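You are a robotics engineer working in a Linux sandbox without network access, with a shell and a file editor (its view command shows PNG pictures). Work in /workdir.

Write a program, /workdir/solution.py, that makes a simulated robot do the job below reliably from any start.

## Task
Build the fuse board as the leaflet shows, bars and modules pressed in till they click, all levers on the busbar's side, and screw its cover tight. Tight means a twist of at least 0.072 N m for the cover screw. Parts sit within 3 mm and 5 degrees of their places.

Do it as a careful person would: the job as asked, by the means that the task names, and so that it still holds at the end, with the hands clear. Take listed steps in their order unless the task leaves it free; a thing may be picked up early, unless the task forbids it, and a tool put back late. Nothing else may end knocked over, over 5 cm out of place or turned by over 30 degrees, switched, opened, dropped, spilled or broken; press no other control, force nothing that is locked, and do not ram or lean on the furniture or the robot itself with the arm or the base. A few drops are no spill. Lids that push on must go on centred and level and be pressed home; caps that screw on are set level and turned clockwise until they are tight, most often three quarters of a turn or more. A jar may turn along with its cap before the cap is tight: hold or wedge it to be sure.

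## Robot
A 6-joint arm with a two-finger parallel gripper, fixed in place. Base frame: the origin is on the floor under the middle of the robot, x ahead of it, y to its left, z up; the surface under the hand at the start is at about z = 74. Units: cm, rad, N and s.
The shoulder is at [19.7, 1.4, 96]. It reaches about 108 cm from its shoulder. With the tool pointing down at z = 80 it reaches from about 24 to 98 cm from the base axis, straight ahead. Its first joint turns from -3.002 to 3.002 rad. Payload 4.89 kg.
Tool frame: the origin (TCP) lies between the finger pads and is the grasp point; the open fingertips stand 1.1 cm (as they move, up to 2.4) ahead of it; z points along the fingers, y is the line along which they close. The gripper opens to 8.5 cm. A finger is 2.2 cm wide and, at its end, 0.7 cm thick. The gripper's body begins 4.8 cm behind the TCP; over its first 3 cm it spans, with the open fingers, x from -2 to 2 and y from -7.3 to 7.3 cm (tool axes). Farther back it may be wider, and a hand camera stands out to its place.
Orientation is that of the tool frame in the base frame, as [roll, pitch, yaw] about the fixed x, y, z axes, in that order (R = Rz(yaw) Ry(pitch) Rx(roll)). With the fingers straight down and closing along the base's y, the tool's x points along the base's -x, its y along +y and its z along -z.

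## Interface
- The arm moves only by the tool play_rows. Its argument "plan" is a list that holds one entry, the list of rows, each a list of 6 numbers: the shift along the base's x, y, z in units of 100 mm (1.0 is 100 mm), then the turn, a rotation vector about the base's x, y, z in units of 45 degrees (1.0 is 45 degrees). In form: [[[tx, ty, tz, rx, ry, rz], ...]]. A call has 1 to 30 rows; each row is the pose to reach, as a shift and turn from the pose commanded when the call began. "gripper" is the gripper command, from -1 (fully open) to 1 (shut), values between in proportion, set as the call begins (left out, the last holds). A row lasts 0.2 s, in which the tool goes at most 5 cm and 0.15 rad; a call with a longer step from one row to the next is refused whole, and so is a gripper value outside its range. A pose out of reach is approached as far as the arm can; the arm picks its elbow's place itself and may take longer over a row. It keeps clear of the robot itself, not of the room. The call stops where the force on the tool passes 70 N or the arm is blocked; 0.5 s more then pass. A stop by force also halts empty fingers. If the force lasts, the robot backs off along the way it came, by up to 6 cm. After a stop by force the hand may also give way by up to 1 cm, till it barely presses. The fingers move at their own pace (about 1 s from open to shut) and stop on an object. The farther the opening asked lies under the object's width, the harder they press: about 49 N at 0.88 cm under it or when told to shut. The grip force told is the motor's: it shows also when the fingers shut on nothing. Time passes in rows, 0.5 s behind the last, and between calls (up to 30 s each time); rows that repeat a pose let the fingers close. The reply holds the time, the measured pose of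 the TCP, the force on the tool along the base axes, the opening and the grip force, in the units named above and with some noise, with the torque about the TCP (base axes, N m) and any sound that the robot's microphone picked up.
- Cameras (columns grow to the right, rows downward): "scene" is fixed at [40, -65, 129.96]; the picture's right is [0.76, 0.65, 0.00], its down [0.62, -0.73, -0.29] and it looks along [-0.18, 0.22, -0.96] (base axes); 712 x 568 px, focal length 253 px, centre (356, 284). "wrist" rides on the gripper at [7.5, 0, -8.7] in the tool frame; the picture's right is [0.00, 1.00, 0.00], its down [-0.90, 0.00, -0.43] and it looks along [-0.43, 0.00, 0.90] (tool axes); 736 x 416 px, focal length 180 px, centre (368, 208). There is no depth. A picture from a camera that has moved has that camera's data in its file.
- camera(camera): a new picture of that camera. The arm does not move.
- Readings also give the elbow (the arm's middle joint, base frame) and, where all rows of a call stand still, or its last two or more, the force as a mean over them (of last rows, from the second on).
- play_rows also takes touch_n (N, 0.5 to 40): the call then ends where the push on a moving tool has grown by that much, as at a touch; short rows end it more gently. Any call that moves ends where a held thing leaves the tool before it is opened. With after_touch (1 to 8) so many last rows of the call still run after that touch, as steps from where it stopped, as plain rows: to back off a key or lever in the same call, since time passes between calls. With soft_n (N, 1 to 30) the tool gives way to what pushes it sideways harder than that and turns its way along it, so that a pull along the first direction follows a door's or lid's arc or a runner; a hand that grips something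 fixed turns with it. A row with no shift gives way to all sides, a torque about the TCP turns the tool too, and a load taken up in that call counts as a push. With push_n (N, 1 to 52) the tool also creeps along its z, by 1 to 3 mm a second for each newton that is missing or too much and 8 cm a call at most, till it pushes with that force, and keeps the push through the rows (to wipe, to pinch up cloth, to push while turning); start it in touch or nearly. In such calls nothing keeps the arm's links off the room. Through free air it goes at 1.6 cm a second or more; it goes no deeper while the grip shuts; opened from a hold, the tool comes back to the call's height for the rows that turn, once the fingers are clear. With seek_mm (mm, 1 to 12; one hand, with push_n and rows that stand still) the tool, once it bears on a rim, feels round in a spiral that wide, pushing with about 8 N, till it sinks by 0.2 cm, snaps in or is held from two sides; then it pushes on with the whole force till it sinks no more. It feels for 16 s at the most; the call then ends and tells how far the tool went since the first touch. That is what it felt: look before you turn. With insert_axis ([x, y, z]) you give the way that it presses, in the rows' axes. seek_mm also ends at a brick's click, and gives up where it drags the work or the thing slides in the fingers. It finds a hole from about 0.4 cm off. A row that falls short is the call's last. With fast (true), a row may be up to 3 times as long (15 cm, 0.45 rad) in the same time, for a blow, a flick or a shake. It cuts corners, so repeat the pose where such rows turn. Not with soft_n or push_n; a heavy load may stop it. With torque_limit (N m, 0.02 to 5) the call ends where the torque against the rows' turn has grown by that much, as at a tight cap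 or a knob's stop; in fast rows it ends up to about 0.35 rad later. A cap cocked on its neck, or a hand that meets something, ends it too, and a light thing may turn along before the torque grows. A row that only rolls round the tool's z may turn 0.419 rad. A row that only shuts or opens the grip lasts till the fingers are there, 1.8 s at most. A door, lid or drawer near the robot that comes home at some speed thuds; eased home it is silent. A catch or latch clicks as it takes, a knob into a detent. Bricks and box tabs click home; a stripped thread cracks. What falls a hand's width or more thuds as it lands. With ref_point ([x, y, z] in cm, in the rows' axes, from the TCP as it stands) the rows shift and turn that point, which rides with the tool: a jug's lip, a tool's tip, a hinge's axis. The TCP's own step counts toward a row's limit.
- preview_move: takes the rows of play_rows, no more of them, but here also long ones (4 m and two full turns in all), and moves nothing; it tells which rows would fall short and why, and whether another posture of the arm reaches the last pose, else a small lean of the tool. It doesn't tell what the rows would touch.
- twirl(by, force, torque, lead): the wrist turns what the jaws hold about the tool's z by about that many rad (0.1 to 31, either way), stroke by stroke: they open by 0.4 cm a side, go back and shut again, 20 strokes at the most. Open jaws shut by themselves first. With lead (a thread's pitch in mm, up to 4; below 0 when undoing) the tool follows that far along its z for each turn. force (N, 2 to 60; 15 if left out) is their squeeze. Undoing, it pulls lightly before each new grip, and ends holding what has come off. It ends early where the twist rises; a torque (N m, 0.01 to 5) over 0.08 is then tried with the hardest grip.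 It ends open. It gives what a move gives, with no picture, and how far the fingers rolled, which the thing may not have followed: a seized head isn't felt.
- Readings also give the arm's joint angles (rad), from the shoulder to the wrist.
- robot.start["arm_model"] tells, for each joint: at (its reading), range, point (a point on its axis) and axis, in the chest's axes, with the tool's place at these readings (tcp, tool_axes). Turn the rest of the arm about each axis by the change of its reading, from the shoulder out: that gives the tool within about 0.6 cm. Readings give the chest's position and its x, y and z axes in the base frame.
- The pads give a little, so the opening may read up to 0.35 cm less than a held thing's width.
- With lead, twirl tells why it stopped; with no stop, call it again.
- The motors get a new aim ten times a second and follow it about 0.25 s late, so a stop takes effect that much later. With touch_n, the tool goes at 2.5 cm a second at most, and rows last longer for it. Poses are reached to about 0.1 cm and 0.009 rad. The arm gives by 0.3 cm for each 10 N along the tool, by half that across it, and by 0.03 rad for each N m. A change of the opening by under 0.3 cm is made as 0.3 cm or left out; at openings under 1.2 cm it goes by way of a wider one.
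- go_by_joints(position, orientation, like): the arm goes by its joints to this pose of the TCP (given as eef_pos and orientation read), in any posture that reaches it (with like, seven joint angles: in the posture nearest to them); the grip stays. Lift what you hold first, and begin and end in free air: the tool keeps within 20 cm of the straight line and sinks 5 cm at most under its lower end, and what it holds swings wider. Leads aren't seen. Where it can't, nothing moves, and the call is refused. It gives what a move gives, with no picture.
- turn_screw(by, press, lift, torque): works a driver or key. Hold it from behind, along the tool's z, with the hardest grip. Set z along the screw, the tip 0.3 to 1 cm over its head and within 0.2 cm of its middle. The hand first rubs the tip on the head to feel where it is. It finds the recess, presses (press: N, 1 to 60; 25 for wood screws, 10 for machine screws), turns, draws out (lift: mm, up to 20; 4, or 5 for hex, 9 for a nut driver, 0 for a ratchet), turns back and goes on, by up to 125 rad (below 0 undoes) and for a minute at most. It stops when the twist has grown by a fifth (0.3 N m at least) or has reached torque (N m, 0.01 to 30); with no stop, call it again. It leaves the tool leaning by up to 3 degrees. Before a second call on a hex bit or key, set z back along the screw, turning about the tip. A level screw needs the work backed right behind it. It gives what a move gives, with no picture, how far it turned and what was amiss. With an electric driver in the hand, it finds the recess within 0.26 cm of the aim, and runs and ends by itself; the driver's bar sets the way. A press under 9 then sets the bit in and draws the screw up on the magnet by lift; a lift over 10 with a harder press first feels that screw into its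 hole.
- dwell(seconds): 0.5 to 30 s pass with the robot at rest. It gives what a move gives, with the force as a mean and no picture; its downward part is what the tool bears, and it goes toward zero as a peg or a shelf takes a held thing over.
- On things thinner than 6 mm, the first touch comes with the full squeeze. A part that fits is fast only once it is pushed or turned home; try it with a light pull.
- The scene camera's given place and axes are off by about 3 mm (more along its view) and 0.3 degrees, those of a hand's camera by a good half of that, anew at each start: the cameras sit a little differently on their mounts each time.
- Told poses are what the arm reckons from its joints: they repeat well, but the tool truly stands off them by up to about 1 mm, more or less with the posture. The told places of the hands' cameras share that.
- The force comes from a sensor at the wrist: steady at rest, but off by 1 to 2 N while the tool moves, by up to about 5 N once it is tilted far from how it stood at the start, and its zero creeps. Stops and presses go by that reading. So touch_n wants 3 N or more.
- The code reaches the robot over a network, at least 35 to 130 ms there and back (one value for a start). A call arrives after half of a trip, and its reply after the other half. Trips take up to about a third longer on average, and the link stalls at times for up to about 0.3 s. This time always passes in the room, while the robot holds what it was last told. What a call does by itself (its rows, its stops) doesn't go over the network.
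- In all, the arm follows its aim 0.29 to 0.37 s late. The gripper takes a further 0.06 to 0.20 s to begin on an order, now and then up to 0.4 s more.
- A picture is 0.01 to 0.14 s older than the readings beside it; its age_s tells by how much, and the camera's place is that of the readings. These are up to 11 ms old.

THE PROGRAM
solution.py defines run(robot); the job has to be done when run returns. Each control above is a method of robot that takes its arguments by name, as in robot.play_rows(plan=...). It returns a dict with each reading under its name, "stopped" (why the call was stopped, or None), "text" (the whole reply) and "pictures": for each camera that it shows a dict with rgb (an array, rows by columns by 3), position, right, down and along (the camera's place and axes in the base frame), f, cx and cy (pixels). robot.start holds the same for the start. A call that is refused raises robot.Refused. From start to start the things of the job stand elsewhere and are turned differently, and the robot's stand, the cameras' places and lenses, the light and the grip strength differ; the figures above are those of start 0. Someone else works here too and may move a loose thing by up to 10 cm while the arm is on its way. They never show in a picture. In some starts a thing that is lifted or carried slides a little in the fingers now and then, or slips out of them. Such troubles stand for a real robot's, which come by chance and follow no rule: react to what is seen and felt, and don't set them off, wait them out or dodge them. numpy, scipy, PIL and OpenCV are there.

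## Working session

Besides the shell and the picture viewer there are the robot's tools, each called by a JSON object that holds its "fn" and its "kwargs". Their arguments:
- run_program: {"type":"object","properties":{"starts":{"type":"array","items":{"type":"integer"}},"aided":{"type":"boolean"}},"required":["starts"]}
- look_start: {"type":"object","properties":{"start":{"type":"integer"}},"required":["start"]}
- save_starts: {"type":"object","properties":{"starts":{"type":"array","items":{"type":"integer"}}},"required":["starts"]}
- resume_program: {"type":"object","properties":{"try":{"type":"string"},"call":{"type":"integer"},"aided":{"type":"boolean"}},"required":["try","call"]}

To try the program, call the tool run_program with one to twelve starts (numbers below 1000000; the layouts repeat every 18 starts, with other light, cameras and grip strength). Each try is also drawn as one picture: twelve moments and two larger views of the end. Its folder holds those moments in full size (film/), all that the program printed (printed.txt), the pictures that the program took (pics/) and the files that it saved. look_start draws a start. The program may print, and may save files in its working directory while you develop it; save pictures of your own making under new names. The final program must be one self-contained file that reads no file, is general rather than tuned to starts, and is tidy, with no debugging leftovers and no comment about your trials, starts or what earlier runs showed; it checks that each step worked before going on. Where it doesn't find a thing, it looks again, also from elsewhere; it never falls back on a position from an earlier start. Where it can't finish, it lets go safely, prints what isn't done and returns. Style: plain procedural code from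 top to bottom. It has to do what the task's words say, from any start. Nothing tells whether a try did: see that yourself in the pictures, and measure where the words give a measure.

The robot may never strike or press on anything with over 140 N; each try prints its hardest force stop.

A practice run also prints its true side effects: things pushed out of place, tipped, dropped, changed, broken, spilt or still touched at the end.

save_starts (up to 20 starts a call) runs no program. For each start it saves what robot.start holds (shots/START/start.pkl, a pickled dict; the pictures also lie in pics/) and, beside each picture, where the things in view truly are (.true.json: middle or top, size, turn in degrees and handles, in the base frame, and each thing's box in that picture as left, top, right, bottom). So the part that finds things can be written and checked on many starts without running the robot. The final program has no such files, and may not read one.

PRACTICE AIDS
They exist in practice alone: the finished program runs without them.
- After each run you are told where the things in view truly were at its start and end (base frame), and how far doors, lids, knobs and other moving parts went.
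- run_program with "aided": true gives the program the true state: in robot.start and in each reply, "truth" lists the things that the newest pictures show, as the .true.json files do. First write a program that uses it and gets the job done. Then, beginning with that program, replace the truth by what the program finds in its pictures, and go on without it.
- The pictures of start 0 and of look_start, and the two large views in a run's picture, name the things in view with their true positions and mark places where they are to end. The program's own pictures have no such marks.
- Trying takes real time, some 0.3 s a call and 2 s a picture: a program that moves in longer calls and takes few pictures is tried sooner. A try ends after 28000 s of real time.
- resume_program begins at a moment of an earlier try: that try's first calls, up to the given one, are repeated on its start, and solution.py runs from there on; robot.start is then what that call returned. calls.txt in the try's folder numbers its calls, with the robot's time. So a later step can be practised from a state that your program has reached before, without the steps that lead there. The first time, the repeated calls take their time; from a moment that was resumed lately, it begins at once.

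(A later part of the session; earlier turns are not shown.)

```bash
cd /workdir && cat src/c_parts.py src/d_vision.py
```

```text
# ---------------------------------------------------------------- the parts

WOOD, ORANGE, RED, YELLOW, GREEN, BLUE, PALE, DARK, STEEL, BRASS, HOLE, PLAIN, NOT_WOOD, WARMTH, UNSEEN = range(15)


def block(colour, x, y, z):
    """A coloured box. Each extent is a half size or a pair of bounds."""
    return colour, np.transpose([(-s, s) if np.isscalar(s) else sorted(s) for s in (x, y, z)])


def decal(colour, x, y, z):
    return block(colour, x, y, (z - 0.04, z + 0.002))


def around(middle, half):
    return middle - half, middle + half


def mirrored(axis, *blocks):
    return list(blocks) + [(colour, np.sort(bounds * (1 - 2 * AXES[axis]), 0)) for colour, bounds in blocks]


def edges_of(colours, bounds, spacing):
    """Points along the edges that show, and the direction of the edge at each."""
    points, ways = [], []
    for low, high in bounds:
        for a, b, c in ((0, 1, 2), (1, 2, 0), (2, 0, 1)):
            if high[a] - low[a] < 0.25:
                continue
            count = max(1, int((high[a] - low[a]) / spacing))
            along = low[a] + (np.arange(count) + 0.5) / count * (high[a] - low[a])
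            for u in (low[b], high[b]):
                for v in (low[c], high[c]):
                    on = along[:, None] * AXES[a] + u * AXES[b] + v * AXES[c]
                    probes = on[:, None, None] + 0.03 * np.array([[i * AXES[b] + j * AXES[c]] for i in (-1, 1) for j in (-1, 1)])
                    inside = ((probes > bounds[:, 0]) & (probes < bounds[:, 1])).all(3)
                    paint = np.where(inside.any(2), colours[::-1][inside[:, :, ::-1].argmax(2)], -1)
                    filled, ordered = (paint >= 0).sum(1), np.sort(paint, 1)
                    shows = (filled % 2 == 1) | ((filled == 2) & (ordered[:, 2] != ordered[:, 3]))
                    points.append(on[shows])
                    ways.append(np.tile(AXES[a], (shows.sum(), 1)))
    return np.vstack(points), np.vstack(ways)


def kind_of(name, blocks, rests, grain=0.25):
    """A kind of thing: how it looks, the room that it takes, and the ways in which it can rest on the bench."""
    colours, bounds = np.array([b[0] for b in blocks]), np.array([b[1] for b in blocks])
    boxes, shown = solids(bounds), colours != UNSEEN
    bulk = boxes[boxes[:, 3:6].min(1) > 0.05]
    middle = (bounds.min((0, 1)) + bounds.max((0, 1))) / 2
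    rests = [shift(*-apply(T, middle)[:2], T[2, 3] or -lowest(moved(T, bulk))) @ pose(T[:3, :3]) for T in rests]
    points, ways = edges_of(colours[shown], bounds[shown], 1.2 * grain)
    return Record(name=name, blocks=blocks, boxes=boxes[shown], colours=colours[shown], bulk=bulk, points=points, ways=ways,
                           middle=middle, radius=np.linalg.norm(bounds.max((0, 1)) - middle), rests=rests, grain=grain, grasps=[])


def module(name, half, colour):
    return kind_of(name, [block(PALE, half, 4.09, (0.48, 4.68)), block(PALE, half, 2.22, (4.68, 7.0)),
                          *mirrored(1, block(PALE, half, (1.82, 4.09), (0, 0.48))),
                          block(colour, half - 0.21, (-1.5, -0.42), (7.0, 7.75)), decal(colour, half - 0.1, (0.2, 0.9), 7.0)],
                   [UPRIGHT, spin(1, 90), spin(1, -90)])


def bar(name, colour):
    """From above, the body shows too little beside the brass for its colour to be seen."""
    heads = [decal(PLAIN, around(0.885 * (k - 3.5), 0.26), 0.26, 2.44) for k in range(8)]
    return kind_of(name, [block(colour, 4.0, 0.6, (0, 1.5)), decal(BRASS, 4.0, 0.6, 1.5), block(BRASS, 3.7, 0.45, (1.5, 2.4)), *heads],
                   [UPRIGHT, spin(0, 90)])


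def trough(colour, x, y, half):
    return ([block(colour, around(x, half + 0.22), around(y + s * 0.8, 0.11), (1.6, 3.7)) for s in (-1, 1)]
            + [block(colour, around(x + s * (half + 0.11), 0.11), around(y, 0.69), (1.6, 3.7)) for s in (-1, 1)]
            + [block(colour, around(x, half), around(y, 0.69), (1.6, 3.25))])


UPRIGHT = np.eye(4)
MARKS = [(GREEN, -7.2, 0.7), (GREEN, -5.4, 0.7), (BLUE, -3.6, 0.7), (BLUE, -1.8, 0.7),
         (ORANGE, 0, 0.7), (ORANGE, 1.8, 0.7), (YELLOW, 4.5, 1.6), (RED, 8.1, 1.6)]
CASE = kind_of("case", [
    block(WOOD, 15, 11.2, (0, 1.3)), block(PALE, 13, 10, (1.3, 1.6)), block(PALE, 13, (-10, -9.73), (1.6, 7.4)),
    block(PALE, 13, (9.73, 10), (1.6, 4.4)), block(PALE, 4.2, (9.73, 10), (4.4, 7.4)), block(PALE, 10, 1.7, (1.6, 3.04)),
    *mirrored(0, block(PALE, (12.73, 13), 9.73, (1.6, 7.4)), block(PALE, (7.8, 13), (9.73, 10), (4.4, 7.4)),
              block(PALE, (10, 10.57), 1.9, (1.6, 4.55)), block(UNSEEN, around(11.7, 0.5), 0.5, (1.6, 7.4))),
    *trough(GREEN, -5.6, 6.6, 4.1), *trough(BLUE, 5.6, 6.6, 4.1), *trough(PALE, -1.8, -6.6, 7.59),
    *[decal(colour, around(x, half), 1.2, 3.04) for colour, x, half in MARKS]], [UPRIGHT], 0.5)
COVER = kind_of("cover", [
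    *mirrored(1, block(PALE, 13.42, (2.42, 10.4), (0.8, 1.1)), block(PALE, 10, (2.43, 3.31), (1.1, 2.6)),
              block(PALE, 13.42, (10.15, 10.4), (0, 0.8))),
    *mirrored(0, block(PALE, (10.09, 13.42), 2.42, (0.8, 1.1)), block(PALE, (13.17, 13.42), 10.15, (0, 0.8))),
    decal(YELLOW, 10.05, (-9.32, -6.81), 1.1)], [UPRIGHT], 0.5)
BUSBAR = kind_of("busbar", [
    block(DARK, 7.5, 0.6, (0, 1.6)), block(ORANGE, 7.2, 0.25, (1.6, 1.9)), block(UNSEEN, 7.5, 0.6, (1.6, 2.6)),
    *[block(ORANGE, around(1.8 * k - 6.3, 0.27), 0.25, (1.9, 2.6)) for k in range(8)]], [UPRIGHT, spin(0, 90), spin(1, 90)])
ENTRY = kind_of("cable entry", [*mirrored(1, block(DARK, 2.3, (0.22, 0.69), (0, 3.4))), block(DARK, 1.71, 0.22, (0.4, 3.4))],
                [UPRIGHT, spin(0, 90)])
BLANK = kind_of("blanking module", [block(PALE, 0.88, 2.22, (0.48, 6.95)), *mirrored(1, block(PLAIN, 0.88, (1.82, 2.22), (0, 0.48)))],
                [UPRIGHT, spin(1, 90)])
EARTH_BAR, NEUTRAL_BAR = bar("earth bar", GREEN), bar("neutral bar", BLUE)
MAIN_SWITCH, LEAKAGE_SWITCH = module("main switch", 1.78, RED), module("earth leakage switch", 1.78, YELLOW)
ORANGE_BREAKER, BLUE_BREAKER, GREEN_BREAKER = (module(name + " lever breaker", 0.88, colour)
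                                               for name, colour in (("orange", ORANGE), ("blue", BLUE), ("green", GREEN)))
SCREW = kind_of("screw", [block(STEEL, 0.02, 0.4, 0.155), block(STEEL, 0.02, 0.2, (-1.355, -0.155)),
                          block(UNSEEN, 0.4, 0.4, 0.155), block(UNSEEN, 0.2, 0.2, (-1.355, -0.155))],
                [shift(z=0.42) @ spin(1, 80.5)], 0.15)
DRIVER = kind_of("screwdriver", [
    block(STEEL, 0.02, 0.25, (0, 10.2)), block(YELLOW, 0.02, 1.3, (10.2, 12.7)), block(DARK, 0.02, 1.55, (12.7, 19.2)),
    block(YELLOW, 0.02, 1.4, (19.2, 20.7)), block(UNSEEN, 0.25, 0.25, (0, 10.2)), block(UNSEEN, 1.6, 1.6, (10.2, 20.7))],
    [shift(z=0.535) @ spin(1, 86.9)], 0.32)
SCREW_STAND = kind_of("screw stand", [block(WOOD, 3.7, 1.7, (0, 1.2)), *mirrored(0, decal(HOLE, around(2, 0.25), 0.25, 1.2))], [UPRIGHT])
LEAFLET = kind_of("leaflet", [block(PALE, 21, (0, 33), (-0.4, 0))], [spin(0, 60)], 1.0)


# ---------------------------------------------------------------- seeing

HUES = [(24, 28, 39, 43), (8, 13, 25, 29), (-30, -15, 8, 13), (39, 44, 75, 90), (75, 95, 150, 170), (190, 205, 240, 260)]
WOOD_TINT = np.float32([1.21, 1.0, 0.74])
ON_BENCH = np.eye(6)[[0, 1, 5]]


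def ramp(values, zero, one):
    return np.clip((values - zero) / (one - zero), 0, 1)


def rays(view, u, v):
    """The directions in which a view's pixels look."""
    ahead = np.stack(np.broadcast_arrays((u - view.centre[0]) / view.f, (v - view.centre[1]) / view.f, 1.0), -1)
    return ahead @ eye_of(view)[:3, :3].T


def eye_of(view):
    return view.told @ world.mount[view.camera]


def project(view, points):
    seen = apply(inverse(eye_of(view)), points)
    return view.f * seen[..., :2] / np.maximum(seen[..., 2:], 0.01) + view.centre


def sample(image, pixels, how=cv2.INTER_LINEAR):
    pixels = np.float32(pixels).reshape(len(pixels), -1, 2)
    return cv2.remap(image, pixels, None, how)


def balance(view):
    """Gains that take the camera's colour cast out, judged by the wood of the bench."""
    hue, strength, light = cv2.split(cv2.cvtColor(view.rgb, cv2.COLOR_RGB2HSV))
    wood = (abs(hue - 32) < 14) & (abs(strength - 0.46) < 0.14) & (light > 50) & (light < 245) & (view.weight > 0.2 * view.weight.max())
    tints = world.tints[view.camera]
    if wood.mean() > 0.02 and len(tints) < 12:
        tints.append(np.median(view.rgb[wood] / view.rgb[wood][:, 1:2], 0))
    return WOOD_TINT / np.median(tints, 0) if tints else np.ones(3, np.float32)


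def shades_of(view):
    """How much each pixel looks like each of the colours."""
    rgb = view.rgb * (1 + (balance(view) - 1) * ramp(view.rgb[..., 1:2], 255, 235))
    hue, strength, _ = cv2.split(cv2.cvtColor(rgb, cv2.COLOR_RGB2HSV))
    hue[hue > 300] -= 360
    coloured = ramp(strength + 0.07 * (abs(hue - 30) > 20), 0.2, 0.33)
    shades = [coloured * ramp(hue, a, b) * ramp(hue, d, c) for a, b, c, d in HUES]
    wood, warmth = shades[WOOD] * ramp(strength, 0.56, 0.48), rgb[..., 0] - rgb[..., 2]

    def against_wood(image, width):
        usual = (image * wood * view.weight).sum() / ((wood * view.weight).sum() + 1e-6) + 0.01
        return image * (cv2.blur(wood, (width, width)) + 0.01) / (cv2.blur(image * wood, (width, width)) + 0.01 * usual)

    light = against_wood(rgb.mean(2), 61)
    pale = (1 - coloured) * ramp(light, 0.55, 0.9)
    dark = np.maximum((1 - coloured) * ramp(light, 1.05, 0.75), ramp(light, 0.55, 0.35) * ramp(strength, 0.55, 0.38))
    steel = ramp(against_wood(warmth, 21), 0.85, 0.5) * ramp(against_wood(strength, 21), 0.97, 0.8)
    brass = ramp(hue, 28, 34) * ramp(hue, 65, 55) * ramp(strength, 0.4, 0.52)
    hole = ramp(light / (cv2.erode(light, cv2.circle(np.zeros((9, 9), np.uint8), (4, 4), 4, 1)) + 0.01), 0.95, 0.7)
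    not_wood = 1 - ramp(strength, 0.17, 0.27) * ramp(abs(hue - 32), 14, 9) * ramp(np.maximum(light, strength), 0.28, 0.38)
    shades += [pale, dark, steel, brass, hole, np.maximum(1 - coloured, dark), not_wood, shades[WOOD] * ramp(warmth, 0, 150)]
    return [np.uint8(255 * shade) for shade in shades]


def view_of(camera, picture):
    """A picture with its camera's pose, its colours, and a weight for each pixel by how sharply it sees from above."""
    told = pose(np.column_stack([picture["right"], picture["down"], picture["along"]]), picture["position"])
    robot = np.vstack([moved(arm.at, hand(arm.opening)), arm_outline(arm.at) if camera == "scene" else NO_BOXES])
    view = Record(camera=camera, told=told, f=picture["f"], centre=np.array([picture["cx"], picture["cy"]]) - 0.5,
                           rgb=cv2.GaussianBlur(np.float32(picture["rgb"]), (0, 0), 0.6),
                           robot=robot[np.linalg.norm(robot[:, :3] - told[:3, 3], axis=1) > 2.5])
    rows, columns = view.rgb.shape[:2]
    ways = rays(view, np.arange(1.5, columns, 4), np.arange(1.5, rows, 4)[:, None])
    free = np.isinf(first_hit(told[:3, 3], ways.reshape(-1, 3), np.vstack([view.robot, moved(arm.at, arm.load)]))[0]).reshape(ways.shape[:2])
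    steep = np.maximum(-ways[..., 2], 0) / np.linalg.norm(ways, axis=2)
    weight = free * steep ** 6 * (view.f / max(told[2, 3] - world.bench, 20)) ** 2 / 30
    view.weight = cv2.resize(np.float32(weight), (columns, rows))
    view.shades = shades_of(view)
    return view


def plan_view(views, colour, corner, size, grain):
    """A map of one colour in the level plane through the corner, blended from the views."""
    total, weights = np.zeros(size[::-1], np.float32), 1e-4
    for view in views:
        lens = np.array([[view.f, 0, view.centre[0]], [0, view.f, view.centre[1]], [0, 0, 1]])
        warp = lens @ (inverse(eye_of(view)) @ pose(grain * AXES, corner))[:3, [0, 1, 3]]
        shade, weight = (cv2.warpPerspective(image, warp, size, flags=cv2.WARP_INVERSE_MAP | cv2.INTER_LINEAR)
                         for image in (view.shades[colour], view.weight))
        total += shade * weight
        weights += weight
    return total / weights / 255


def footprints(shapes, low, size, grain):
    """A map from the corner low on, with 1 under each set of points."""
    marks = np.zeros(size[::-1], np.uint8)
    for points in shapes:
        cv2.fillConvexPoly(marks, cv2.convexHull(np.int32(np.round((points[:, :2] - low) / grain))), 1)
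    return marks


def pattern(kind, rest):
    """The thing seen from above: points with their colours, in groups; the last group rings it and should differ."""
    boxes, step = moved(rest, kind.boxes), kind.grain / 2
    ring = max(3, round(0.42 / step) * (kind is SCREW))
    line_up = np.arange(-kind.radius - (ring + 3) * step, kind.radius + (ring + 3) * step, step)
    starts = np.stack(np.broadcast_arrays(line_up, line_up[:, None], 50.0), -1)
    drop, index = first_hit(starts.reshape(-1, 3), np.tile(-UP, (starts.size // 3, 1)), boxes)
    empty = (np.isinf(drop) | (kind.colours[index] == WOOD)).reshape(starts.shape[:2])
    away, nearest = distance_transform_edt(empty, return_indices=True)
    colours = kind.colours[index].reshape(empty.shape)[tuple(nearest)]
    starts[..., 2] -= drop.reshape(empty.shape)[tuple(nearest)]
    groups = []
    for colour in np.unique(kind.colours):
        depth = distance_transform_edt(~empty & (colours == colour))
        if depth.max() > 1:
            groups.append(depth >= min(np.percentile(depth[depth > 0], 75), 2))
    colours[empty & np.isin(colours, (BRASS, STEEL, DARK))] = NOT_WOOD if kind is SCREW else PLAIN
    groups = [np.c_[starts[group], colours[group]] for group in groups + [(away >= ring) & (away <= ring + 1)]]
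    return [group[np.unique(np.int32(np.arange(40) * 0.618 % 1 * len(group)))] for group in groups]


def agreement(kind, means):
    """One score from the mean shade of each group of a pattern. A screw is told from an edge by the bare wood all round it."""
    return np.prod([mean + 0.03 for mean in means[:-1]], 0) ** (1 / (len(means) - 1)) * (1 - means[-1]) ** (4 if kind is SCREW else 1)


def search(kind, rest, views, low, high, count, others):
    """The poses between two corners of the bench where the thing's pattern suits the views best."""
    grain, groups, maps = kind.grain, pattern(kind, rest), {}
    edge = int(kind.radius / grain) + 6
    columns, rows = np.int32((high - low) / grain)
    for group in groups:
        group[:, 2] = np.round(group[:, 2] / grain) * grain
        for height, colour in set(map(tuple, group[:, 2:])) - set(maps):
            maps[height, colour] = plan_view(views, int(colour), np.r_[low - edge * grain, world.bench + height],
                                             (columns + 2 * edge, rows + 2 * edge), grain)
    free = cv2.dilate(footprints([world.outline], low, (columns, rows), grain), np.ones((3, 3)), iterations=int(max(1, kind.radius - 10) / grain))
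    free &= ~footprints(corners_of(others[others[:, 2] < world.bench + 8]), low, (columns, rows), grain)
    found = []
    for half_turn in (0, 180):
        best, best_yaw = np.zeros((2, rows, columns), np.float32)
        for yaw in range(half_turn, half_turn + 180, 5):
            means = []
            for group in groups:
                cells = np.int32(np.round(apply(spin(2, yaw), group[:, :3]) / grain)) + edge
                total = np.zeros_like(best)
                for (i, j, _), key in zip(cells, group[:, 2:]):
                    total += maps[tuple(key)][j:j + rows, i:i + columns]
                means.append(total / len(group))
            score = agreement(kind, means) * free
            best_yaw[score > best] = yaw
            best = np.maximum(best, score)
        for j, i in np.argwhere((best >= cv2.dilate(best, np.ones((9, 9)))) & (best > 0.15)):
            found.append((best[j, i], shift(*(low + grain * np.array([i, j])), world.bench) @ spin(2, best_yaw[j, i]) @ rest))
    return [T for _, T in sorted(found, key=lambda f: -f[0])[:count]]


def in_sight(view, points, boxes):
    """Which points lie in the picture, hidden neither by the robot nor by the boxes."""
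    eye, pixels = eye_of(view)[:3, 3], project(view, points)
    seen = ((pixels > 6) & (pixels < 2 * view.centre - 6)).all(1)
    if seen.any():
        ways, middle = eye - points[seen], points[seen].mean(0)
        share = np.clip((boxes[:, :3] - middle) @ (eye - middle) / np.sum((eye - middle) ** 2), 0, 1)
        aside = np.linalg.norm(boxes[:, :3] - middle - share[:, None] * (eye - middle), axis=1)
        near = aside < np.linalg.norm(boxes[:, 3:6], axis=1) + np.linalg.norm(points[seen] - middle, axis=1).max()
        seen[seen] = first_hit(points[seen], ways, np.vstack([view.robot, boxes[near]]), -0.025)[0] > 1
    return seen


def edge_profiles(kind, T, views, others, reach):
    """For each edge point in sight, the contrast across the edge in quarter pixels,
    and how fast the point moves that way with a twist of the thing and with one of the camera."""
    points, ways, middle = apply(T, kind.points), kind.ways @ T[:3, :3].T, apply(T, kind.middle)
    steps, boxes = np.arange(-reach - 0.5, reach + 0.6, 0.25), np.vstack([moved(T, kind.boxes), others])
    contrasts, rates = [np.zeros((0, len(steps) - 4))], [np.zeros((0, 12))]
    for view in views:
        along, eye = project(view, points + 0.01 * ways) - project(view, points), eye_of(view)
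        seen = in_sight(view, points, boxes) & (np.linalg.norm(along, axis=1) > 0.016)
        if not seen.any():
            continue
        at, along = points[seen], along[seen] / np.linalg.norm(along[seen], axis=1)[:, None]
        pixels, across = project(view, at), along[:, ::-1] * (-1, 1)
        strip = sum(sample(view.rgb, (pixels + k * along)[:, None] + across[:, None] * steps[:, None], cv2.INTER_CUBIC) for k in (-1, 0, 1))
        contrasts.append(np.linalg.norm(strip[:, 4:] - strip[:, :-4], axis=2) / (strip.mean((1, 2)) + 60)[:, None])
        rate = np.stack([((project(view, at + 0.001 * way) - pixels) * across).sum(1) / 0.001 for way in AXES], 1)
        rates.append(np.c_[rate, np.cross(at - middle, rate), -rate @ eye[:3, :3], np.cross(rate, at - eye[:3, 3]) @ eye[:3, :3]])
    return np.vstack(contrasts), np.vstack(rates)


def nearest_edges(contrast, reach):
    """How many pixels off the likeliest edge lies in each profile, and how clear it is."""
    steps = np.linspace(-reach, reach, contrast.shape[1])[1:-1]
    peaks = (contrast[:, 1:-1] >= contrast[:, :-2]) & (contrast[:, 1:-1] > contrast[:, 2:])
    peak = (peaks * np.sqrt(contrast[:, 1:-1]) * np.exp(-0.5 * (steps / (0.6 * reach)) ** 2)).argmax(1)
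    before, top, after = (contrast[np.arange(len(peak)), peak + k] for k in range(3))
    return steps[peak] + 0.125 * (before - after) / np.minimum(before - 2 * top + after, -1e-4), peaks.any(1) * ramp(top, 0.03, 0.2)


def robust_solution(A, miss, weight, scale, doubt):
    """Least squares that gives way to outliers; doubt is how far each unknown may be expected to be off."""
    x = np.zeros(A.shape[1])
    for width in (3, 2, 1, 1, 1):
        trust = weight ** 2 / (1 + ((miss - A @ x) / (width * scale)) ** 2) / (4 * scale) ** 2
        x = np.linalg.solve(A.T @ (A * trust[:, None]) + np.diag(1 / doubt ** 2), A.T @ (trust * miss))
    return x


def twisted(T, twist, about=np.zeros(3)):
    return pose(rotation_matrix(twist[3:]), about + twist[:3]) @ pose(place=-about) @ T


def align(kind, T, views, others, slack, freedom=ON_BENCH):
    """Tries all small moves of a pose, up to slack in each of three ways, and takes the one that meets the most edges."""
    sizes = np.where(freedom[:, 3:].any(1), slack / kind.radius * 1.5, slack)
    twists = (np.indices((11, 11, 11)).reshape(3, -1).T / 5 - 1) * sizes @ freedom
    contrast, rates = edge_profiles(kind, T, views, others, 20)
    if not len(contrast):
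        return T
    keep = slice(None, None, 1 + len(contrast) // 1000)
    blur = 4 * np.clip(0.12 * slack * np.median(np.linalg.norm(rates[:, :3], axis=1)), 0.3, 2)
    ridges = gaussian_filter1d(np.sqrt(np.minimum(contrast[keep], 0.5)), blur, axis=1)
    cells = np.clip(np.int32(4 * (rates[keep, :6] @ twists.T + 20) + 0.5), 0, ridges.shape[1] - 1)
    return twisted(T, twists[np.take_along_axis(ridges, cells, 1).sum(0).argmax()], apply(T, kind.middle))


def fit(kind, T, views, others=NO_BOXES, freedom=ON_BENCH, reaches=(2.5, 1.5, 1.5), mount=False):
    """Moves a pose, by the twists allowed, till the thing's edges lie on those in the views. Also gives the share that do."""
    doubt = np.r_[np.where(freedom[:, 3:].any(1), 0.1, 0.5), [0.2] * 3, [0.004] * 3]
    for reach in reaches:
        contrast, rates = edge_profiles(kind, T, views, others, reach)
        miss, weight = nearest_edges(contrast, reach)
        A = np.c_[rates[:, :6] @ freedom.T, rates[:, 6:] * mount]
        x = robust_solution(A, miss, weight, 0.15 * reach, doubt)
        T = twisted(T, x[:-6] @ freedom, apply(T, kind.middle))
        world.mount["wrist"] = world.mount["wrist"] @ twisted(np.eye(4), x[-6:])
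    return T, (np.sqrt(weight) * (abs(miss - A @ x) < 0.6)).sum() / (len(miss) + 5)


def repeats(kind, T):
    """Whether the thing, seen from above, has a row of like edges along its length."""
    return abs(T[2, 0]) < 0.5 if kind is BUSBAR else kind in (EARTH_BAR, NEUTRAL_BAR) and T[2, 2] > 0.5


def best_along(kind, T, view, others):
    """Of the fits along a bar's length, gives the one whose blocks, as flat colours, explain the view best."""
    reach = 4.5 if kind is BUSBAR else 3.0
    margin = (reach + 0.3, 0.1, 0.1)
    window = project(view, corners_of(solids([kind.points.min(0) - margin, kind.points.max(0) + margin], T))[0])
    rows, columns = np.nonzero(footprints([window], 0, view.weight.shape[::-1], 1) & (view.weight > 0))
    rows, columns = rows[::1 + len(rows) // 2500], columns[::1 + len(rows) // 2500]
    red, green, blue = np.log(view.rgb[rows, columns].T + 15)

    def explained(S):
        far, index = first_hit(eye_of(view)[:3, 3], rays(view, columns, rows), moved(S, kind.boxes))
        labels = np.where(np.isinf(far), 0, index + 1)
        return sum((np.bincount(labels, tone) ** 2 / np.maximum(np.bincount(labels), 1)).sum() for tone in (red - green, blue - green, green / 3))

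    return max((fit(kind, T @ shift(x), [view], others)[0] for x in np.arange(-reach, reach + 0.1, 0.3)), key=explained)


def right_way_up(T, views, others):
    """A cable entry's pose, or the same upside down, whichever has its two pale spots where the views show them: nearer to its top."""
    angles = np.arange(0, 2 * np.pi, 0.3)
    rim, ways = (np.stack([np.cos(a), 0 * a, np.sin(a)], 1) for a in (angles, angles + np.pi / 2))
    spots = Record(points=np.vstack([0.75 * rim + (x, y, 1.9) for x in (-1, 1) for y in (-0.69, 0.69)]), ways=np.tile(ways, (4, 1)),
                   boxes=ENTRY.boxes, middle=ENTRY.middle)
    return max((T, T @ shift(z=3.4) @ spin(1, 180)), key=lambda S: edge_profiles(spots, S, views, others, 1)[0].max(1).sum())


def register(kind, T, views, others, slack):
    """The best fit within about slack of a pose, and the share of its edges that the views bear out."""
    return max((fit(kind, S, views, others) for S in (T, align(kind, T, views, others, slack))), key=lambda f: f[1])


def screw_in(view, place, others):
    """The pose of a screw that lies near a place, from its outline against the wood; None if no outline there is a screw's."""
    low, grain = place[:2] - 3, 0.04
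    count, labels = cv2.connectedComponents(np.uint8(plan_view([view], STEEL, np.r_[low, world.bench + 0.33], (150, 150), grain) > 0.5))
    blobs = [np.argwhere(labels == k)[:, ::-1] * grain + low for k in range(1, count)]
    for blob in sorted((b for b in blobs if 0.6 < len(b) * grain ** 2 < 1.4), key=lambda b: np.linalg.norm(b.mean(0) - place[:2])):
        spread = blob - blob.mean(0)
        way = np.linalg.svd(spread, full_matrices=False)[2][0]
        way *= -np.sign(((spread @ way) ** 3).sum())
        along, across = spread @ way, spread @ (-way[1], way[0])
        T = shift(*(blob.mean(0) + way * (along.max() + along.min()) / 2), world.bench) @ spin(2, heading(way)) @ SCREW.rests[0]
        if 1.45 < np.ptp(along) < 1.95 and gap(moved(T, SCREW.bulk), others) > -0.2:
            if np.ptp(across[along < -0.35]) + 0.12 < np.ptp(across[along > 0.2]) < 1.15:
                return T
    return None


def likeness(kind, T, views, others=NO_BOXES):
    """How well the colours in the views bear out that the thing is at T."""
    groups = pattern(kind, pose(T[:3, :3]))
    members = np.concatenate([[k] * len(group) for k, group in enumerate(groups)]).astype(int)
    points, colours = np.vstack(groups)[:, :3] + T[:3, 3], np.int32(np.vstack(groups)[:, 3])
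    shade, weights = np.zeros((2, len(points)))
    for view in views:
        pixels = project(view, points)
        weight = sample(view.weight, pixels)[:, 0] * in_sight(view, points + 0.05 * UP, np.vstack([moved(T, kind.boxes), others]))
        for colour in set(colours):
            shade += (colours == colour) * weight * sample(view.shades[colour], pixels)[:, 0] / 255
        weights += weight
    shade, weights = (np.bincount(members, values, len(groups)) for values in (shade, weights))
    return agreement(kind, shade / (weights + 1e-6))
```

```bash
cd /workdir && cat src/e_world.py src/ee_stray.py
```

```text
# ---------------------------------------------------------------- finding things

STOCK = [(CASE, 1), (COVER, 1), (LEAFLET, 1), (DRIVER, 1), (MAIN_SWITCH, 1), (LEAKAGE_SWITCH, 1), (EARTH_BAR, 1), (NEUTRAL_BAR, 1),
         (GREEN_BREAKER, 2), (BLUE_BREAKER, 2), (ORANGE_BREAKER, 2), (BUSBAR, 1), (BLANK, 1), (ENTRY, 2), (SCREW_STAND, 1), (SCREW, 2)]


def obstacles(*but):
    """The room that the things on the bench take, but for those named."""
    return np.vstack([NO_BOXES] + [moved(t.pose, t.kind.bulk) for t in world.things if t not in (arm.held, *but)])


def free_level():
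    """The height over which there is nothing but the leaflet."""
    boxes = obstacles(*[t for t in world.things if t.kind is LEAFLET])
    return max([world.bench + world.headroom, *(boxes[:, 2] + extent(boxes)[:, 2] + 1.5)])


def middle_of(thing):
    return apply(thing.pose, thing.kind.middle)


def look(camera="wrist"):
    world.view = view_of(camera, arm.robot.camera(camera=camera)["pictures"][camera])
    return world.view


def vantage(place, away, lean, side, roll):
    """The tool pose whose camera is so far from the place, leaning from over it to a side counted from the robot's."""
    return (pose(place=place) @ spin(2, heading(arm.base - place) + side) @ spin(1, lean) @ spin(2, roll - side)
            @ tool_down((0, 0, 0), 0) @ shift(*(-CAMERA - (0, 0, away))))


def look_from(choices):
    """A view from the first of these tool poses that is free; None if there is none."""
    boxes, outline = obstacles(), grasping_outline()
    for T in choices:
        high = hover(T)
        if reachable(T) and reachable(high) and gap(np.vstack([moved(T, outline), moved(high, outline), arm_outline(T)]), boxes) > 1.5:
            travel(T)
            return look()
    return None


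def look_at(place, away, rolls=(0, 60, -60, 120, -120)):
    """A view of a place from as straight above as may be; after a trouble, from a little aside."""
    side, least = (world.dice.uniform(-90, 90), 9) if world.whim else (0, 0)
    return look_from(vantage(place, away + more, lean, side * (lean == least), roll)
                     for lean in (least, 12, 24, 36) for more in (0, 5) for roll in rolls)


def bench_outline(views):
    """The rectangle of the bench's size with the most wood just inside its front and side edges, and the least just outside them."""
    length, depth, half, fits = 120, 70, 130, []
    wood = np.sqrt(plan_view(views, WARMTH, np.r_[arm.base[:2] - half, world.bench], (2 * half, 2 * half), 1.0))
    for yaw in np.arange(-100, 100, 0.5):
        frame = spin(2, yaw) @ shift(15, -half)
        turned = cv2.warpAffine(wood, (shift(half, half) @ frame)[:2, [0, 1, 3]], (100, 2 * half), flags=cv2.WARP_INVERSE_MAP | cv2.INTER_LINEAR)
        front, side = (cv2.boxFilter(cv2.Sobel(turned, -1, *way, ksize=5), -1, size, anchor=(0, 0), normalize=False)
                       for way, size in (((1, 0), (1, length)), ((0, 1), (30, 1))))
        score = (front + side)[:-length] - side[length:]
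        y, x = np.unravel_index(score.argmax(), score.shape)
        fits.append((score.max(), pose(place=arm.base) @ frame @ shift(x, y)))
    corners = apply(max(fits, key=lambda f: f[0])[1], [(0, 0, 0), (depth, 0, 0), (depth, length, 0), (0, length, 0)])
    return np.float32(corners[:, :2])


def bench_bounds(margin):
    """Two corners that span the bench, as far as the arm reaches, and a margin."""
    return np.maximum(world.outline.min(0), arm.base[:2] - 108) - margin, np.minimum(world.outline.max(0), arm.base[:2] + 108) + margin


def sweep(radius, away=34):
    """Looks down on the bench from places along an arc about the robot."""
    places = [np.r_[arm.base[:2] + radius * spin(2, a)[:2, 0], world.bench] for a in np.arange(-90, 90, np.degrees(away * 0.62 / radius))]
    places = [p for p in places if cv2.pointPolygonTest(world.outline, tuple(p[:2]), True) > -6]
    if places and np.linalg.norm(places[-1] - arm.at[:3, 3]) < np.linalg.norm(places[0] - arm.at[:3, 3]):
        places.reverse()
    world.views += filter(None, [look_at(place, away) for place in places])


def find(kind, views, low, high, others, count=1):
    """Up to so many poses at which the views show a thing of this kind, each with its score, the best first."""
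    rated, found = [], []
    for rest in kind.rests:
        for T in search(kind, rest, views, low, high, 4 + 3 * count, others):
            sharpest = sorted(views, key=lambda v: -sample(v.weight, project(v, apply(T, [kind.middle])))[0, 0])[:12 if kind is LEAFLET else 4]
            T, share = register(kind, T, sharpest, others, 2.5 * kind.grain)
            if repeats(kind, T) and share > 0.25:
                T, share = fit(kind, best_along(kind, T, sharpest[0], others), sharpest, others, reaches=[1.5])
            if kind is ENTRY and T[2, 2] < 0.5:
                T = right_way_up(T, sharpest, others)
            rated.append((share * likeness(kind, T, views, others), T))
    for score, T in sorted(rated, key=lambda r: -r[0]):
        if len(found) < count and score > 0.05 and gap(moved(T, kind.bulk), others) > -0.3:
            found.append((score, T))
            others = np.vstack([others, moved(T, kind.bulk)])
    return found


def take_stock(stock):
    """Adds the things of these kinds that the survey's views show."""
    for kind, count in stock:
        for score, T in find(kind, world.views, *bench_bounds(max(3, kind.radius - 10)), obstacles(), count):
            world.things += [Record(kind=kind, pose=T, score=score)] * bool(score > 0.15 or kind.radius < 15)


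def calibrate(case):
    """Finds how the hand's camera sits on its mount, and the bench's height, from views of the case all round."""
    place = middle_of(case)
    views = [look_from(vantage(place, 24 + more, lean, side, roll + turn) for more in (0, 6) for turn in (0, 25, -25))
             for lean, side, roll in ((0, 0, 0), (30, 0, 80), (28, -90, 140), (28, 90, -80), (15, 0, -140))]
    views = [view for view in views if view]
    found = find(CASE, views, place[:2] - 14, place[:2] + 14, NO_BOXES) if len(views) > 1 else []
    if not found:
        raise Trouble("the case was not seen well enough")
    T, reaches = align(CASE, found[0][1], views, NO_BOXES, 0.5), (4, 3, 2, 1.5, 1.5, 1.5)
    T, _ = fit(CASE, T, views, freedom=np.eye(6)[[0, 1, 2, 5]], reaches=reaches, mount=True)
    if abs(T[2, 3] - world.bench) > 0.3:
        world.bench = T[2, 3]
    T[2, 3] = world.bench
    case.pose, _ = fit(CASE, T, views, reaches=reaches[2:], mount=True)


def survey():
    """Looks the bench over, and lists what is on it."""
    for radius in (56, 42, 68):
        world.outline = bench_outline(world.views)
        sweep(radius)
        world.things = []
        take_stock(STOCK[:3])
        if {CASE, LEAFLET} <= {thing.kind for thing in world.things}:
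            break
    else:
        raise Trouble("the case and the leaflet were not found")
    world.case = world.things[0]
    calibrate(world.case)
    sweep(82)
    world.outline = bench_outline(world.views)
    world.things = [world.case]
    take_stock(STOCK[1:])
    world.headroom = 12.0
    for thing in world.things:
        doubtful = thing.kind is SCREW or thing.kind.grasps and thing.score < 0.25
        if doubtful and not confirm(thing, thing.pose) and not seek(thing, world.views):
            forget(thing)


def refit(thing, view, slack=0.5):
    """Corrects a thing's pose from one view. Returns whether the view bore it out. Long, thin things keep their place lengthwise."""
    if thing.kind is SCREW:
        return sample(view.shades[STEEL], project(view, apply(thing.pose, np.outer([-1.1, -0.8, -0.5, -0.2, 0], UP)))).mean() > 100
    T, share = register(thing.kind, thing.pose, [view], np.vstack([obstacles(thing), moved(arm.at, arm.load)]), slack)
    if share > 0.36:
        lengthwise = (repeats(thing.kind, T), False, thing.kind is DRIVER)
        thing.pose = T @ shift(*(inverse(T) @ thing.pose)[:3, 3] * lengthwise)
    return share > 0.36


def confirm(thing, T, least=0.2):
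    """Looks closely at where a thing is thought to be. Returns whether it is there."""
    kind, place = thing.kind, apply(T, thing.kind.middle)
    view = look_at(place, 15 + kind.radius)
    if view and kind is SCREW:
        T = screw_in(view, place, obstacles(thing))
    else:
        found = find(kind, [view], place[:2] - 3, place[:2] + 3, obstacles(thing)) if view else []
        T = found[0][1] if found and found[0][0] > least else None
    if T is not None:
        thing.pose = T
    return T is not None


def seek(thing, views, place=np.zeros(3), around_it=300):
    """Looks closely at the likeliest spots that the views show for a thing, till it is found."""
    low, high = np.clip([place[:2] - around_it, place[:2] + around_it], *bench_bounds(3))
    return (low < high - 2).all() and any(confirm(thing, T) for _, T in find(thing.kind, views, low, high, obstacles(thing), 4))


def seek_nearby(thing):
    place = np.r_[middle_of(thing)[:2], world.bench]
    views = [look_at(place, 32, rolls) for rolls in ((-70, -30, 0), (70, 30, 0))]
    return seek(thing, [view for view in views if view], place, 16)


def seek_everywhere(thing):
    for away, radii in ((34, (56, 82)), (24, (48, 62, 76, 90))):
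        world.views = [look("scene")]
        for radius in radii:
            sweep(radius, away)
        if seek(thing, world.views):
            return True
    return False


def locate(thing):
    """Makes sure of a thing's pose by a close look. If it isn't there, looks around it, then all over the bench."""
    if not (confirm(thing, thing.pose, 0.13) or seek_nearby(thing) or seek_everywhere(thing)):
        raise Trouble(f"the {thing.kind.name} was not found")


def forget(thing):
    world.things = [t for t in world.things if t is not thing]


def check_around(place):
    """Finds anew each thing near a place that the last view shows to have left its spot. Returns whether all were in their spots."""
    gone = []
    for thing in world.things:
        kind, others = thing.kind, obstacles(thing)
        if kind.grasps and kind is not SCREW and thing is not arm.held and np.linalg.norm(middle_of(thing) - place) < 18 + kind.radius:
            if in_sight(world.view, apply(thing.pose, kind.points), others).mean() > 0.75:
                gone += [thing] * bool(fit(kind, thing.pose, [world.view], others)[1] < 0.22)
    for thing in gone:
        if not (seek_nearby(thing) or seek_everywhere(thing)):
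            forget(thing)
    return not gone


def thing_of(kind):
    """The nearest loose thing of a kind. If none is known, looks for one all over the bench."""
    known = [thing for thing in world.things if thing.kind is kind]
    if known:
        return min(known, key=lambda thing: np.linalg.norm(middle_of(thing) - arm.base))
    thing = Record(kind=kind, pose=world.case.pose)
    if not seek_everywhere(thing):
        raise Trouble(f"the {kind.name} was not found")
    world.things.append(thing)
    return thing


# ---------------------------------------------------------------- finding things that have fallen

QUARTER_TURNS = Rotation.create_group("O").as_matrix()
SIGHT_LINES = np.array([unit(v) for v in np.indices((8, 8, 8)).reshape(3, -1).T - 3.5 if abs(v).max() > 3])
LOOKS_LIKE = {PALE: [PLAIN], STEEL: [PLAIN, STEEL], BRASS: [BRASS, WOOD, YELLOW, PLAIN], ORANGE: [ORANGE, RED]}
TONES = np.float32([[1, 0, 0.33], [-1, -1, 0.33], [0, 1, 0.33]])


def skin_of(kind, count=120):
    """Points on a thing's faces and on its edges, and how much each counts when the thing is seen along each of the sight lines."""
    rounded, dice = kind in (SCREW, DRIVER), world.dice
    boxes = kind.bulk if rounded else kind.boxes[kind.boxes[:, 3:6].min(1) > 0.05]
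    areas = np.repeat(boxes[:, 3:6].prod(1, keepdims=True) / boxes[:, 3:6], 2)
    faces = dice.choice(len(areas), 30 * count, p=areas / areas.sum())
    normals = AXES[faces // 2 % 3] * (faces % 2 * 2 - 1)[:, None]
    points = boxes[faces // 6, :3] + boxes[faces // 6, 3:6] * np.where(normals, normals, dice.uniform(-1, 1, normals.shape))
    bare = ~(abs((points + 0.01 * normals)[:, None] - boxes[:, :3]) < boxes[:, 3:6]).all(2).any(1)
    apart = np.linalg.norm(np.maximum(abs(points[:, None] - kind.boxes[:, :3]) - kind.boxes[:, 3:6] - 0.01, 0), axis=2)
    colours = kind.colours[::-1][apart[:, ::-1].argmin(1)]
    chance = bare / np.sqrt(np.bincount(colours)[colours])
    on, along = dice.choice(len(points), count, False, chance / chance.sum()), dice.permutation(len(kind.points))[:0 if rounded else count]
    points, normals = np.vstack([points[on], kind.points[along]]), normals[on]
    counts = np.array([np.r_[np.maximum(normals @ sight, 0) * 4, np.ones(len(along))]
                       * np.isinf(first_hit(points, np.tile(sight, (len(points), 1)), boxes, -0.03)[0]) for sight in SIGHT_LINES])
    if rounded:
        points[:, :2] *= abs(points[:, :2]).max(1, keepdims=True) / np.linalg.norm(points[:, :2], axis=1, keepdims=True)
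    return Record(points=np.float32(points - kind.middle), colours=colours[on], axes=kind.ways[along].argmax(1), counts=np.float32(counts / count))


def depth_in(view, others):
    """For each pixel, how far off the bench and the known things are, and whether it is the bare bench that should show."""
    rows, columns = view.weight.shape
    eye, ways = eye_of(view)[:3, 3], rays(view, np.arange(0.5, columns, 2), np.arange(0.5, rows, 2)[:, None])
    depth, low = (eye[2] - world.bench) / np.maximum(-ways[..., 2], 0.01), arm.base[:2] - 150
    bare = sample(cv2.erode(footprints([world.outline], low, (300, 300), 1.0), None), (eye + depth[..., None] * ways)[..., :2] - low)
    for box in np.vstack([others, view.robot]):
        corners = apply(inverse(eye_of(view)), corners_of(box[None])[0])
        if corners[:, 2].max() > 1:
            pixels = (view.f * corners[:, :2] / np.maximum(corners[:, 2:], 0.5) + view.centre) / 2
            (left, top), (right, bottom) = np.int32(np.clip([pixels.min(0), pixels.max(0) + 2], 0, depth.shape[::-1]))
            part = np.s_[top:bottom, left:right]
            far = first_hit(eye, ways[part].reshape(-1, 3), box[None])[0].reshape(depth[part].shape)
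            depth[part] = np.minimum(depth[part], far)
            bare[part] &= np.isinf(far)
    depth, bare = (cv2.resize(image, (columns, rows), interpolation=cv2.INTER_NEAREST) for image in (np.float32(depth), cv2.erode(bare, None)))
    return np.pad((depth * (view.weight > 0))[1:-1, 1:-1], 1), bare


def edges_in(tones):
    """The strength of the edges in a picture, for each of eight directions."""
    across, down = (cv2.Sobel(tones, -1, *way) / 8 for way in ((1, 0), (0, 1)))
    xx, yy, xy = ((a * b).sum(2) for a, b in ((across, across), (down, down), (across, down)))
    strength, slant = np.sqrt(xx + yy), np.arctan2(2 * xy, xx - yy) / 2 + np.pi / 2
    return [strength * ramp(np.cos(2 * (slant - k * np.pi / 8)), 0.5, 0.85) for k in range(8)]


def clues_in(view, others, before=None):
    """What a view shows that isn't one of the known things, as areas and as edges. On the bare bench that is all but wood;
    elsewhere it is what has changed since an earlier view of the case, where a soft shadow counts for little."""
    depth, bare = depth_in(view, others)
    tones = np.log(cv2.GaussianBlur(view.rgb, (0, 0), 0.6) + 12) @ TONES
    news, edges = np.where(bare, view.shades[NOT_WOOD] / np.float32(255), bool(before)), edges_in(tones)
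    if before:
        lens = np.array([[view.f, 0, view.centre[0]], [0, view.f, view.centre[1]], [0, 0, 1]])
        now, then = (lens @ (inverse(eye_of(v)) @ raised(T, 5))[:3, [0, 1, 3]] for v, T in ((view, world.case.pose), (before, before.case)))
        old = cv2.warpPerspective(before.rgb, now @ np.linalg.inv(then), bare.shape[::-1], borderMode=cv2.BORDER_REPLICATE)
        old = np.log(cv2.GaussianBlur(old * np.median((view.rgb + 1) / (old + 1)), (0, 0), 0.6) + 12) @ TONES
        more, less = tones - cv2.dilate(old, None), cv2.erode(old, None) - tones
        edges = [edge - cv2.dilate(known, None) for edge, known in zip(edges, edges_in(old))]
        change = np.maximum.reduce([ramp(np.maximum(more, less)[..., :2].max(2), 0.05, 0.2), ramp(more[..., 2], 0.03, 0.15), ramp(less[..., 2], 0.08, 0.8)])
        news = news * change
    near = cv2.dilate(news, None, iterations=2) if not before else 1
    return Record(view=view, depth=depth, news=news, edges=[near * ramp(edge, 0.008, 0.04) for edge in edges])


def pixels_of(view, seen):
    """Row and column of points given in the camera's frame; those outside the picture go to its rim."""
    rows, columns = view.weight.shape
    scale = np.float32(view.f) / np.maximum(seen[..., 2], 1)
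    return (np.clip(np.int32(seen[..., 1] * scale + np.float32(view.centre[1] + 0.5)), 0, rows - 1),
            np.clip(np.int32(seen[..., 0] * scale + np.float32(view.centre[0] + 0.5)), 0, columns - 1))


def cast_votes(clue, skin, blur):
    """Sets out how much each pixel speaks for a face of each colour, and for an edge in each direction."""
    clue.votes = np.zeros((UNSEEN + 8, *clue.news.shape), np.float32)
    for colour in set(skin.colours):
        shades = [clue.view.shades[c] for c in LOOKS_LIKE.get(colour, [colour])]
        clue.votes[colour] = (0.15 + 0.85 * np.max(shades, 0) / 255) * (0.4 + 0.6 * clue.news) - 0.5
    for k, edge in enumerate(clue.edges):
        clue.votes[UNSEEN + k] = 2.5 * np.minimum(cv2.GaussianBlur(edge, (0, 0), blur) * (1 + 0.4 * blur), 1) - 0.5


def merit(skin, turns, places, clues, filled):
    """For many poses of a thing at once, how much of its faces and edges the views bear out, less what would stick in known things."""
    turns, places = np.float32(turns), np.float32(places)
    points = skin.points @ turns.transpose(0, 2, 1) + places[:, None]
    cells = np.clip(np.int32((points - filled.low) / filled.grain), 0, np.int32(filled.cells.shape) - 1)
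    total = -6.0 * filled.cells[cells[..., 0], cells[..., 1], cells[..., 2]].mean(1)
    for clue in clues:
        eye = np.float32(eye_of(clue.view))
        seen, middle, axes = (points - eye[:3, 3]) @ eye[:3, :3], (places - eye[:3, 3]) @ eye[:3, :3], eye[:3, :3].T @ turns
        ways = axes[:, :2] - middle[:, :2, None] / middle[:, 2:, None] * axes[:, 2:]
        slants = UNSEEN + np.int32(np.arctan2(ways[:, 1], ways[:, 0]) / np.pi * 8 + 8.5) % 8
        layers = np.hstack([np.tile(skin.colours, (len(turns), 1)), slants[:, skin.axes]])
        at, counts = pixels_of(clue.view, seen), skin.counts[(((eye[:3, 3] - places)[:, None] @ turns)[:, 0] @ SIGHT_LINES.T).argmax(1)]
        total += (counts * (seen[..., 2] < clue.depth[at] + 0.2) * clue.votes[(layers, *at)]).sum(1) / len(clues)
    return total


def filled_cells(others, low, high, grain=0.2):
    """A grid between two corners that tells where the bench and the known things are."""
    cells = np.zeros(np.int32((high - low) / grain), bool)
    cells[:, :, :int((world.bench - low[2]) / grain)] = True
    for box, reach in zip(others, extent(others)):
        first, last = np.clip(np.int32((box[:3] + [-reach, reach + grain] - low) / grain), 0, cells.shape)
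        spots = np.moveaxis(np.indices(last - first), 0, -1) * grain + low + (first + 0.5) * grain
        cells[first[0]:last[0], first[1]:last[1], first[2]:last[2]] |= (abs((spots - box[:3]) @ box[6:].reshape(3, 3)) < box[3:6] - 0.1).all(3)
    return Record(cells=cells, low=np.float32(low), grain=grain)


def likely_places(kind, clues, low, high, count):
    """Places between two corners, drawn by how clearly the views agree that something new is there."""
    places, total, seen_by = world.dice.uniform(low, high, (200000, 3)), 0, 1.0
    for clue in clues:
        seen = apply(inverse(eye_of(clue.view)), places)
        at = pixels_of(clue.view, seen)
        open_to_view = (seen[:, 2] > 1) & (seen[:, 2] < clue.depth[at])
        news = cv2.GaussianBlur(clue.news, (0, 0), min(0.25 * kind.radius, 1.2) * clue.view.f / 25)
        total, seen_by = total + open_to_view * (np.log(0.05 + news[at]) + 3), seen_by + open_to_view
    chance = np.exp(5 * total / seen_by)
    return places[world.dice.choice(len(places), count, p=chance / chance.sum())]


def any_pose(kind, guess, clues, low, high, others):
    """The pose between two corners, turned any way, that suits the clues best, and its score.
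    Many poses are bettered by ever smaller random steps; some start from straight under the guess."""
    dice, skin, views = world.dice, skin_of(kind), [clue.view for clue in clues]
    filled = filled_cells(others, low - (kind.radius, kind.radius, 0.6), high + kind.radius)
    turns, places = Rotation.random(8000, random_state=dice).as_matrix(), likely_places(kind, clues, low, high, 8000)
    turns[:2000], places[:2000, :2] = guess[:3, :3], apply(guess, kind.middle)[:2] + dice.normal(0, 0.7, (2000, 2))
    places[:2000, 2] = dice.uniform(low[2], high[2], 2000)
    for count, rounds, size, blur in ((8000, 2, 1.0, 5), (2500, 8, 0.8, 4), (700, 25, 0.5, 3), (250, 50, 0.3, 2), (80, 60, 0.15, 1)):
        for clue in clues:
            cast_votes(clue, skin, blur)
        scores = merit(skin, turns, places, clues, filled)
        best = np.argsort(-scores)[:count]
        turns, places, scores = turns[best], places[best], scores[best]
        if count < 1000:
            turns[-72:], places[-72:], scores[-72:] = np.tile(turns[0] @ QUARTER_TURNS, (3, 1, 1)), places[0], -np.inf
        for _ in range(rounds):
            steps = dice.normal(0, size, (count, 6)) * dice.random((count, 1)) * (dice.random((count, 6)) < 0.6)
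            new_turns = turns @ rotation_matrix(steps[:, 3:] * min(0.7, 4 / kind.radius))
            new_places = places + 0.3 * min(kind.radius, 6) * (turns @ steps[:, :3, None])[..., 0]
            new_scores = merit(skin, new_turns, new_places, clues, filled)
            better = new_scores > scores
            turns[better], places[better], scores[better] = new_turns[better], new_places[better], new_scores[better]
    rated, tried = [], []
    for k in np.argsort(-scores):
        T = pose(turns[k], places[k]) @ pose(place=-kind.middle)
        if len(tried) < 8 and all(degrees_between(T, S) > 5 or distance(T, S) > 0.4 for S in tried):
            tried.append(T)
            T, share = (T, 0.5) if kind in (SCREW, DRIVER) else fit(kind, T, views, others, np.eye(6), (3.5, 2.5, 1.5, 1.5))
            rated.append((merit(skin, T[None, :3, :3], apply(T, [kind.middle]), clues, filled)[0], share, T))
    rated = sorted(rated, key=lambda r: -r[0] - r[1])
    return [(m, s, right_way_up(T, views, others) if kind is ENTRY else T) for m, s, T in rated]
```

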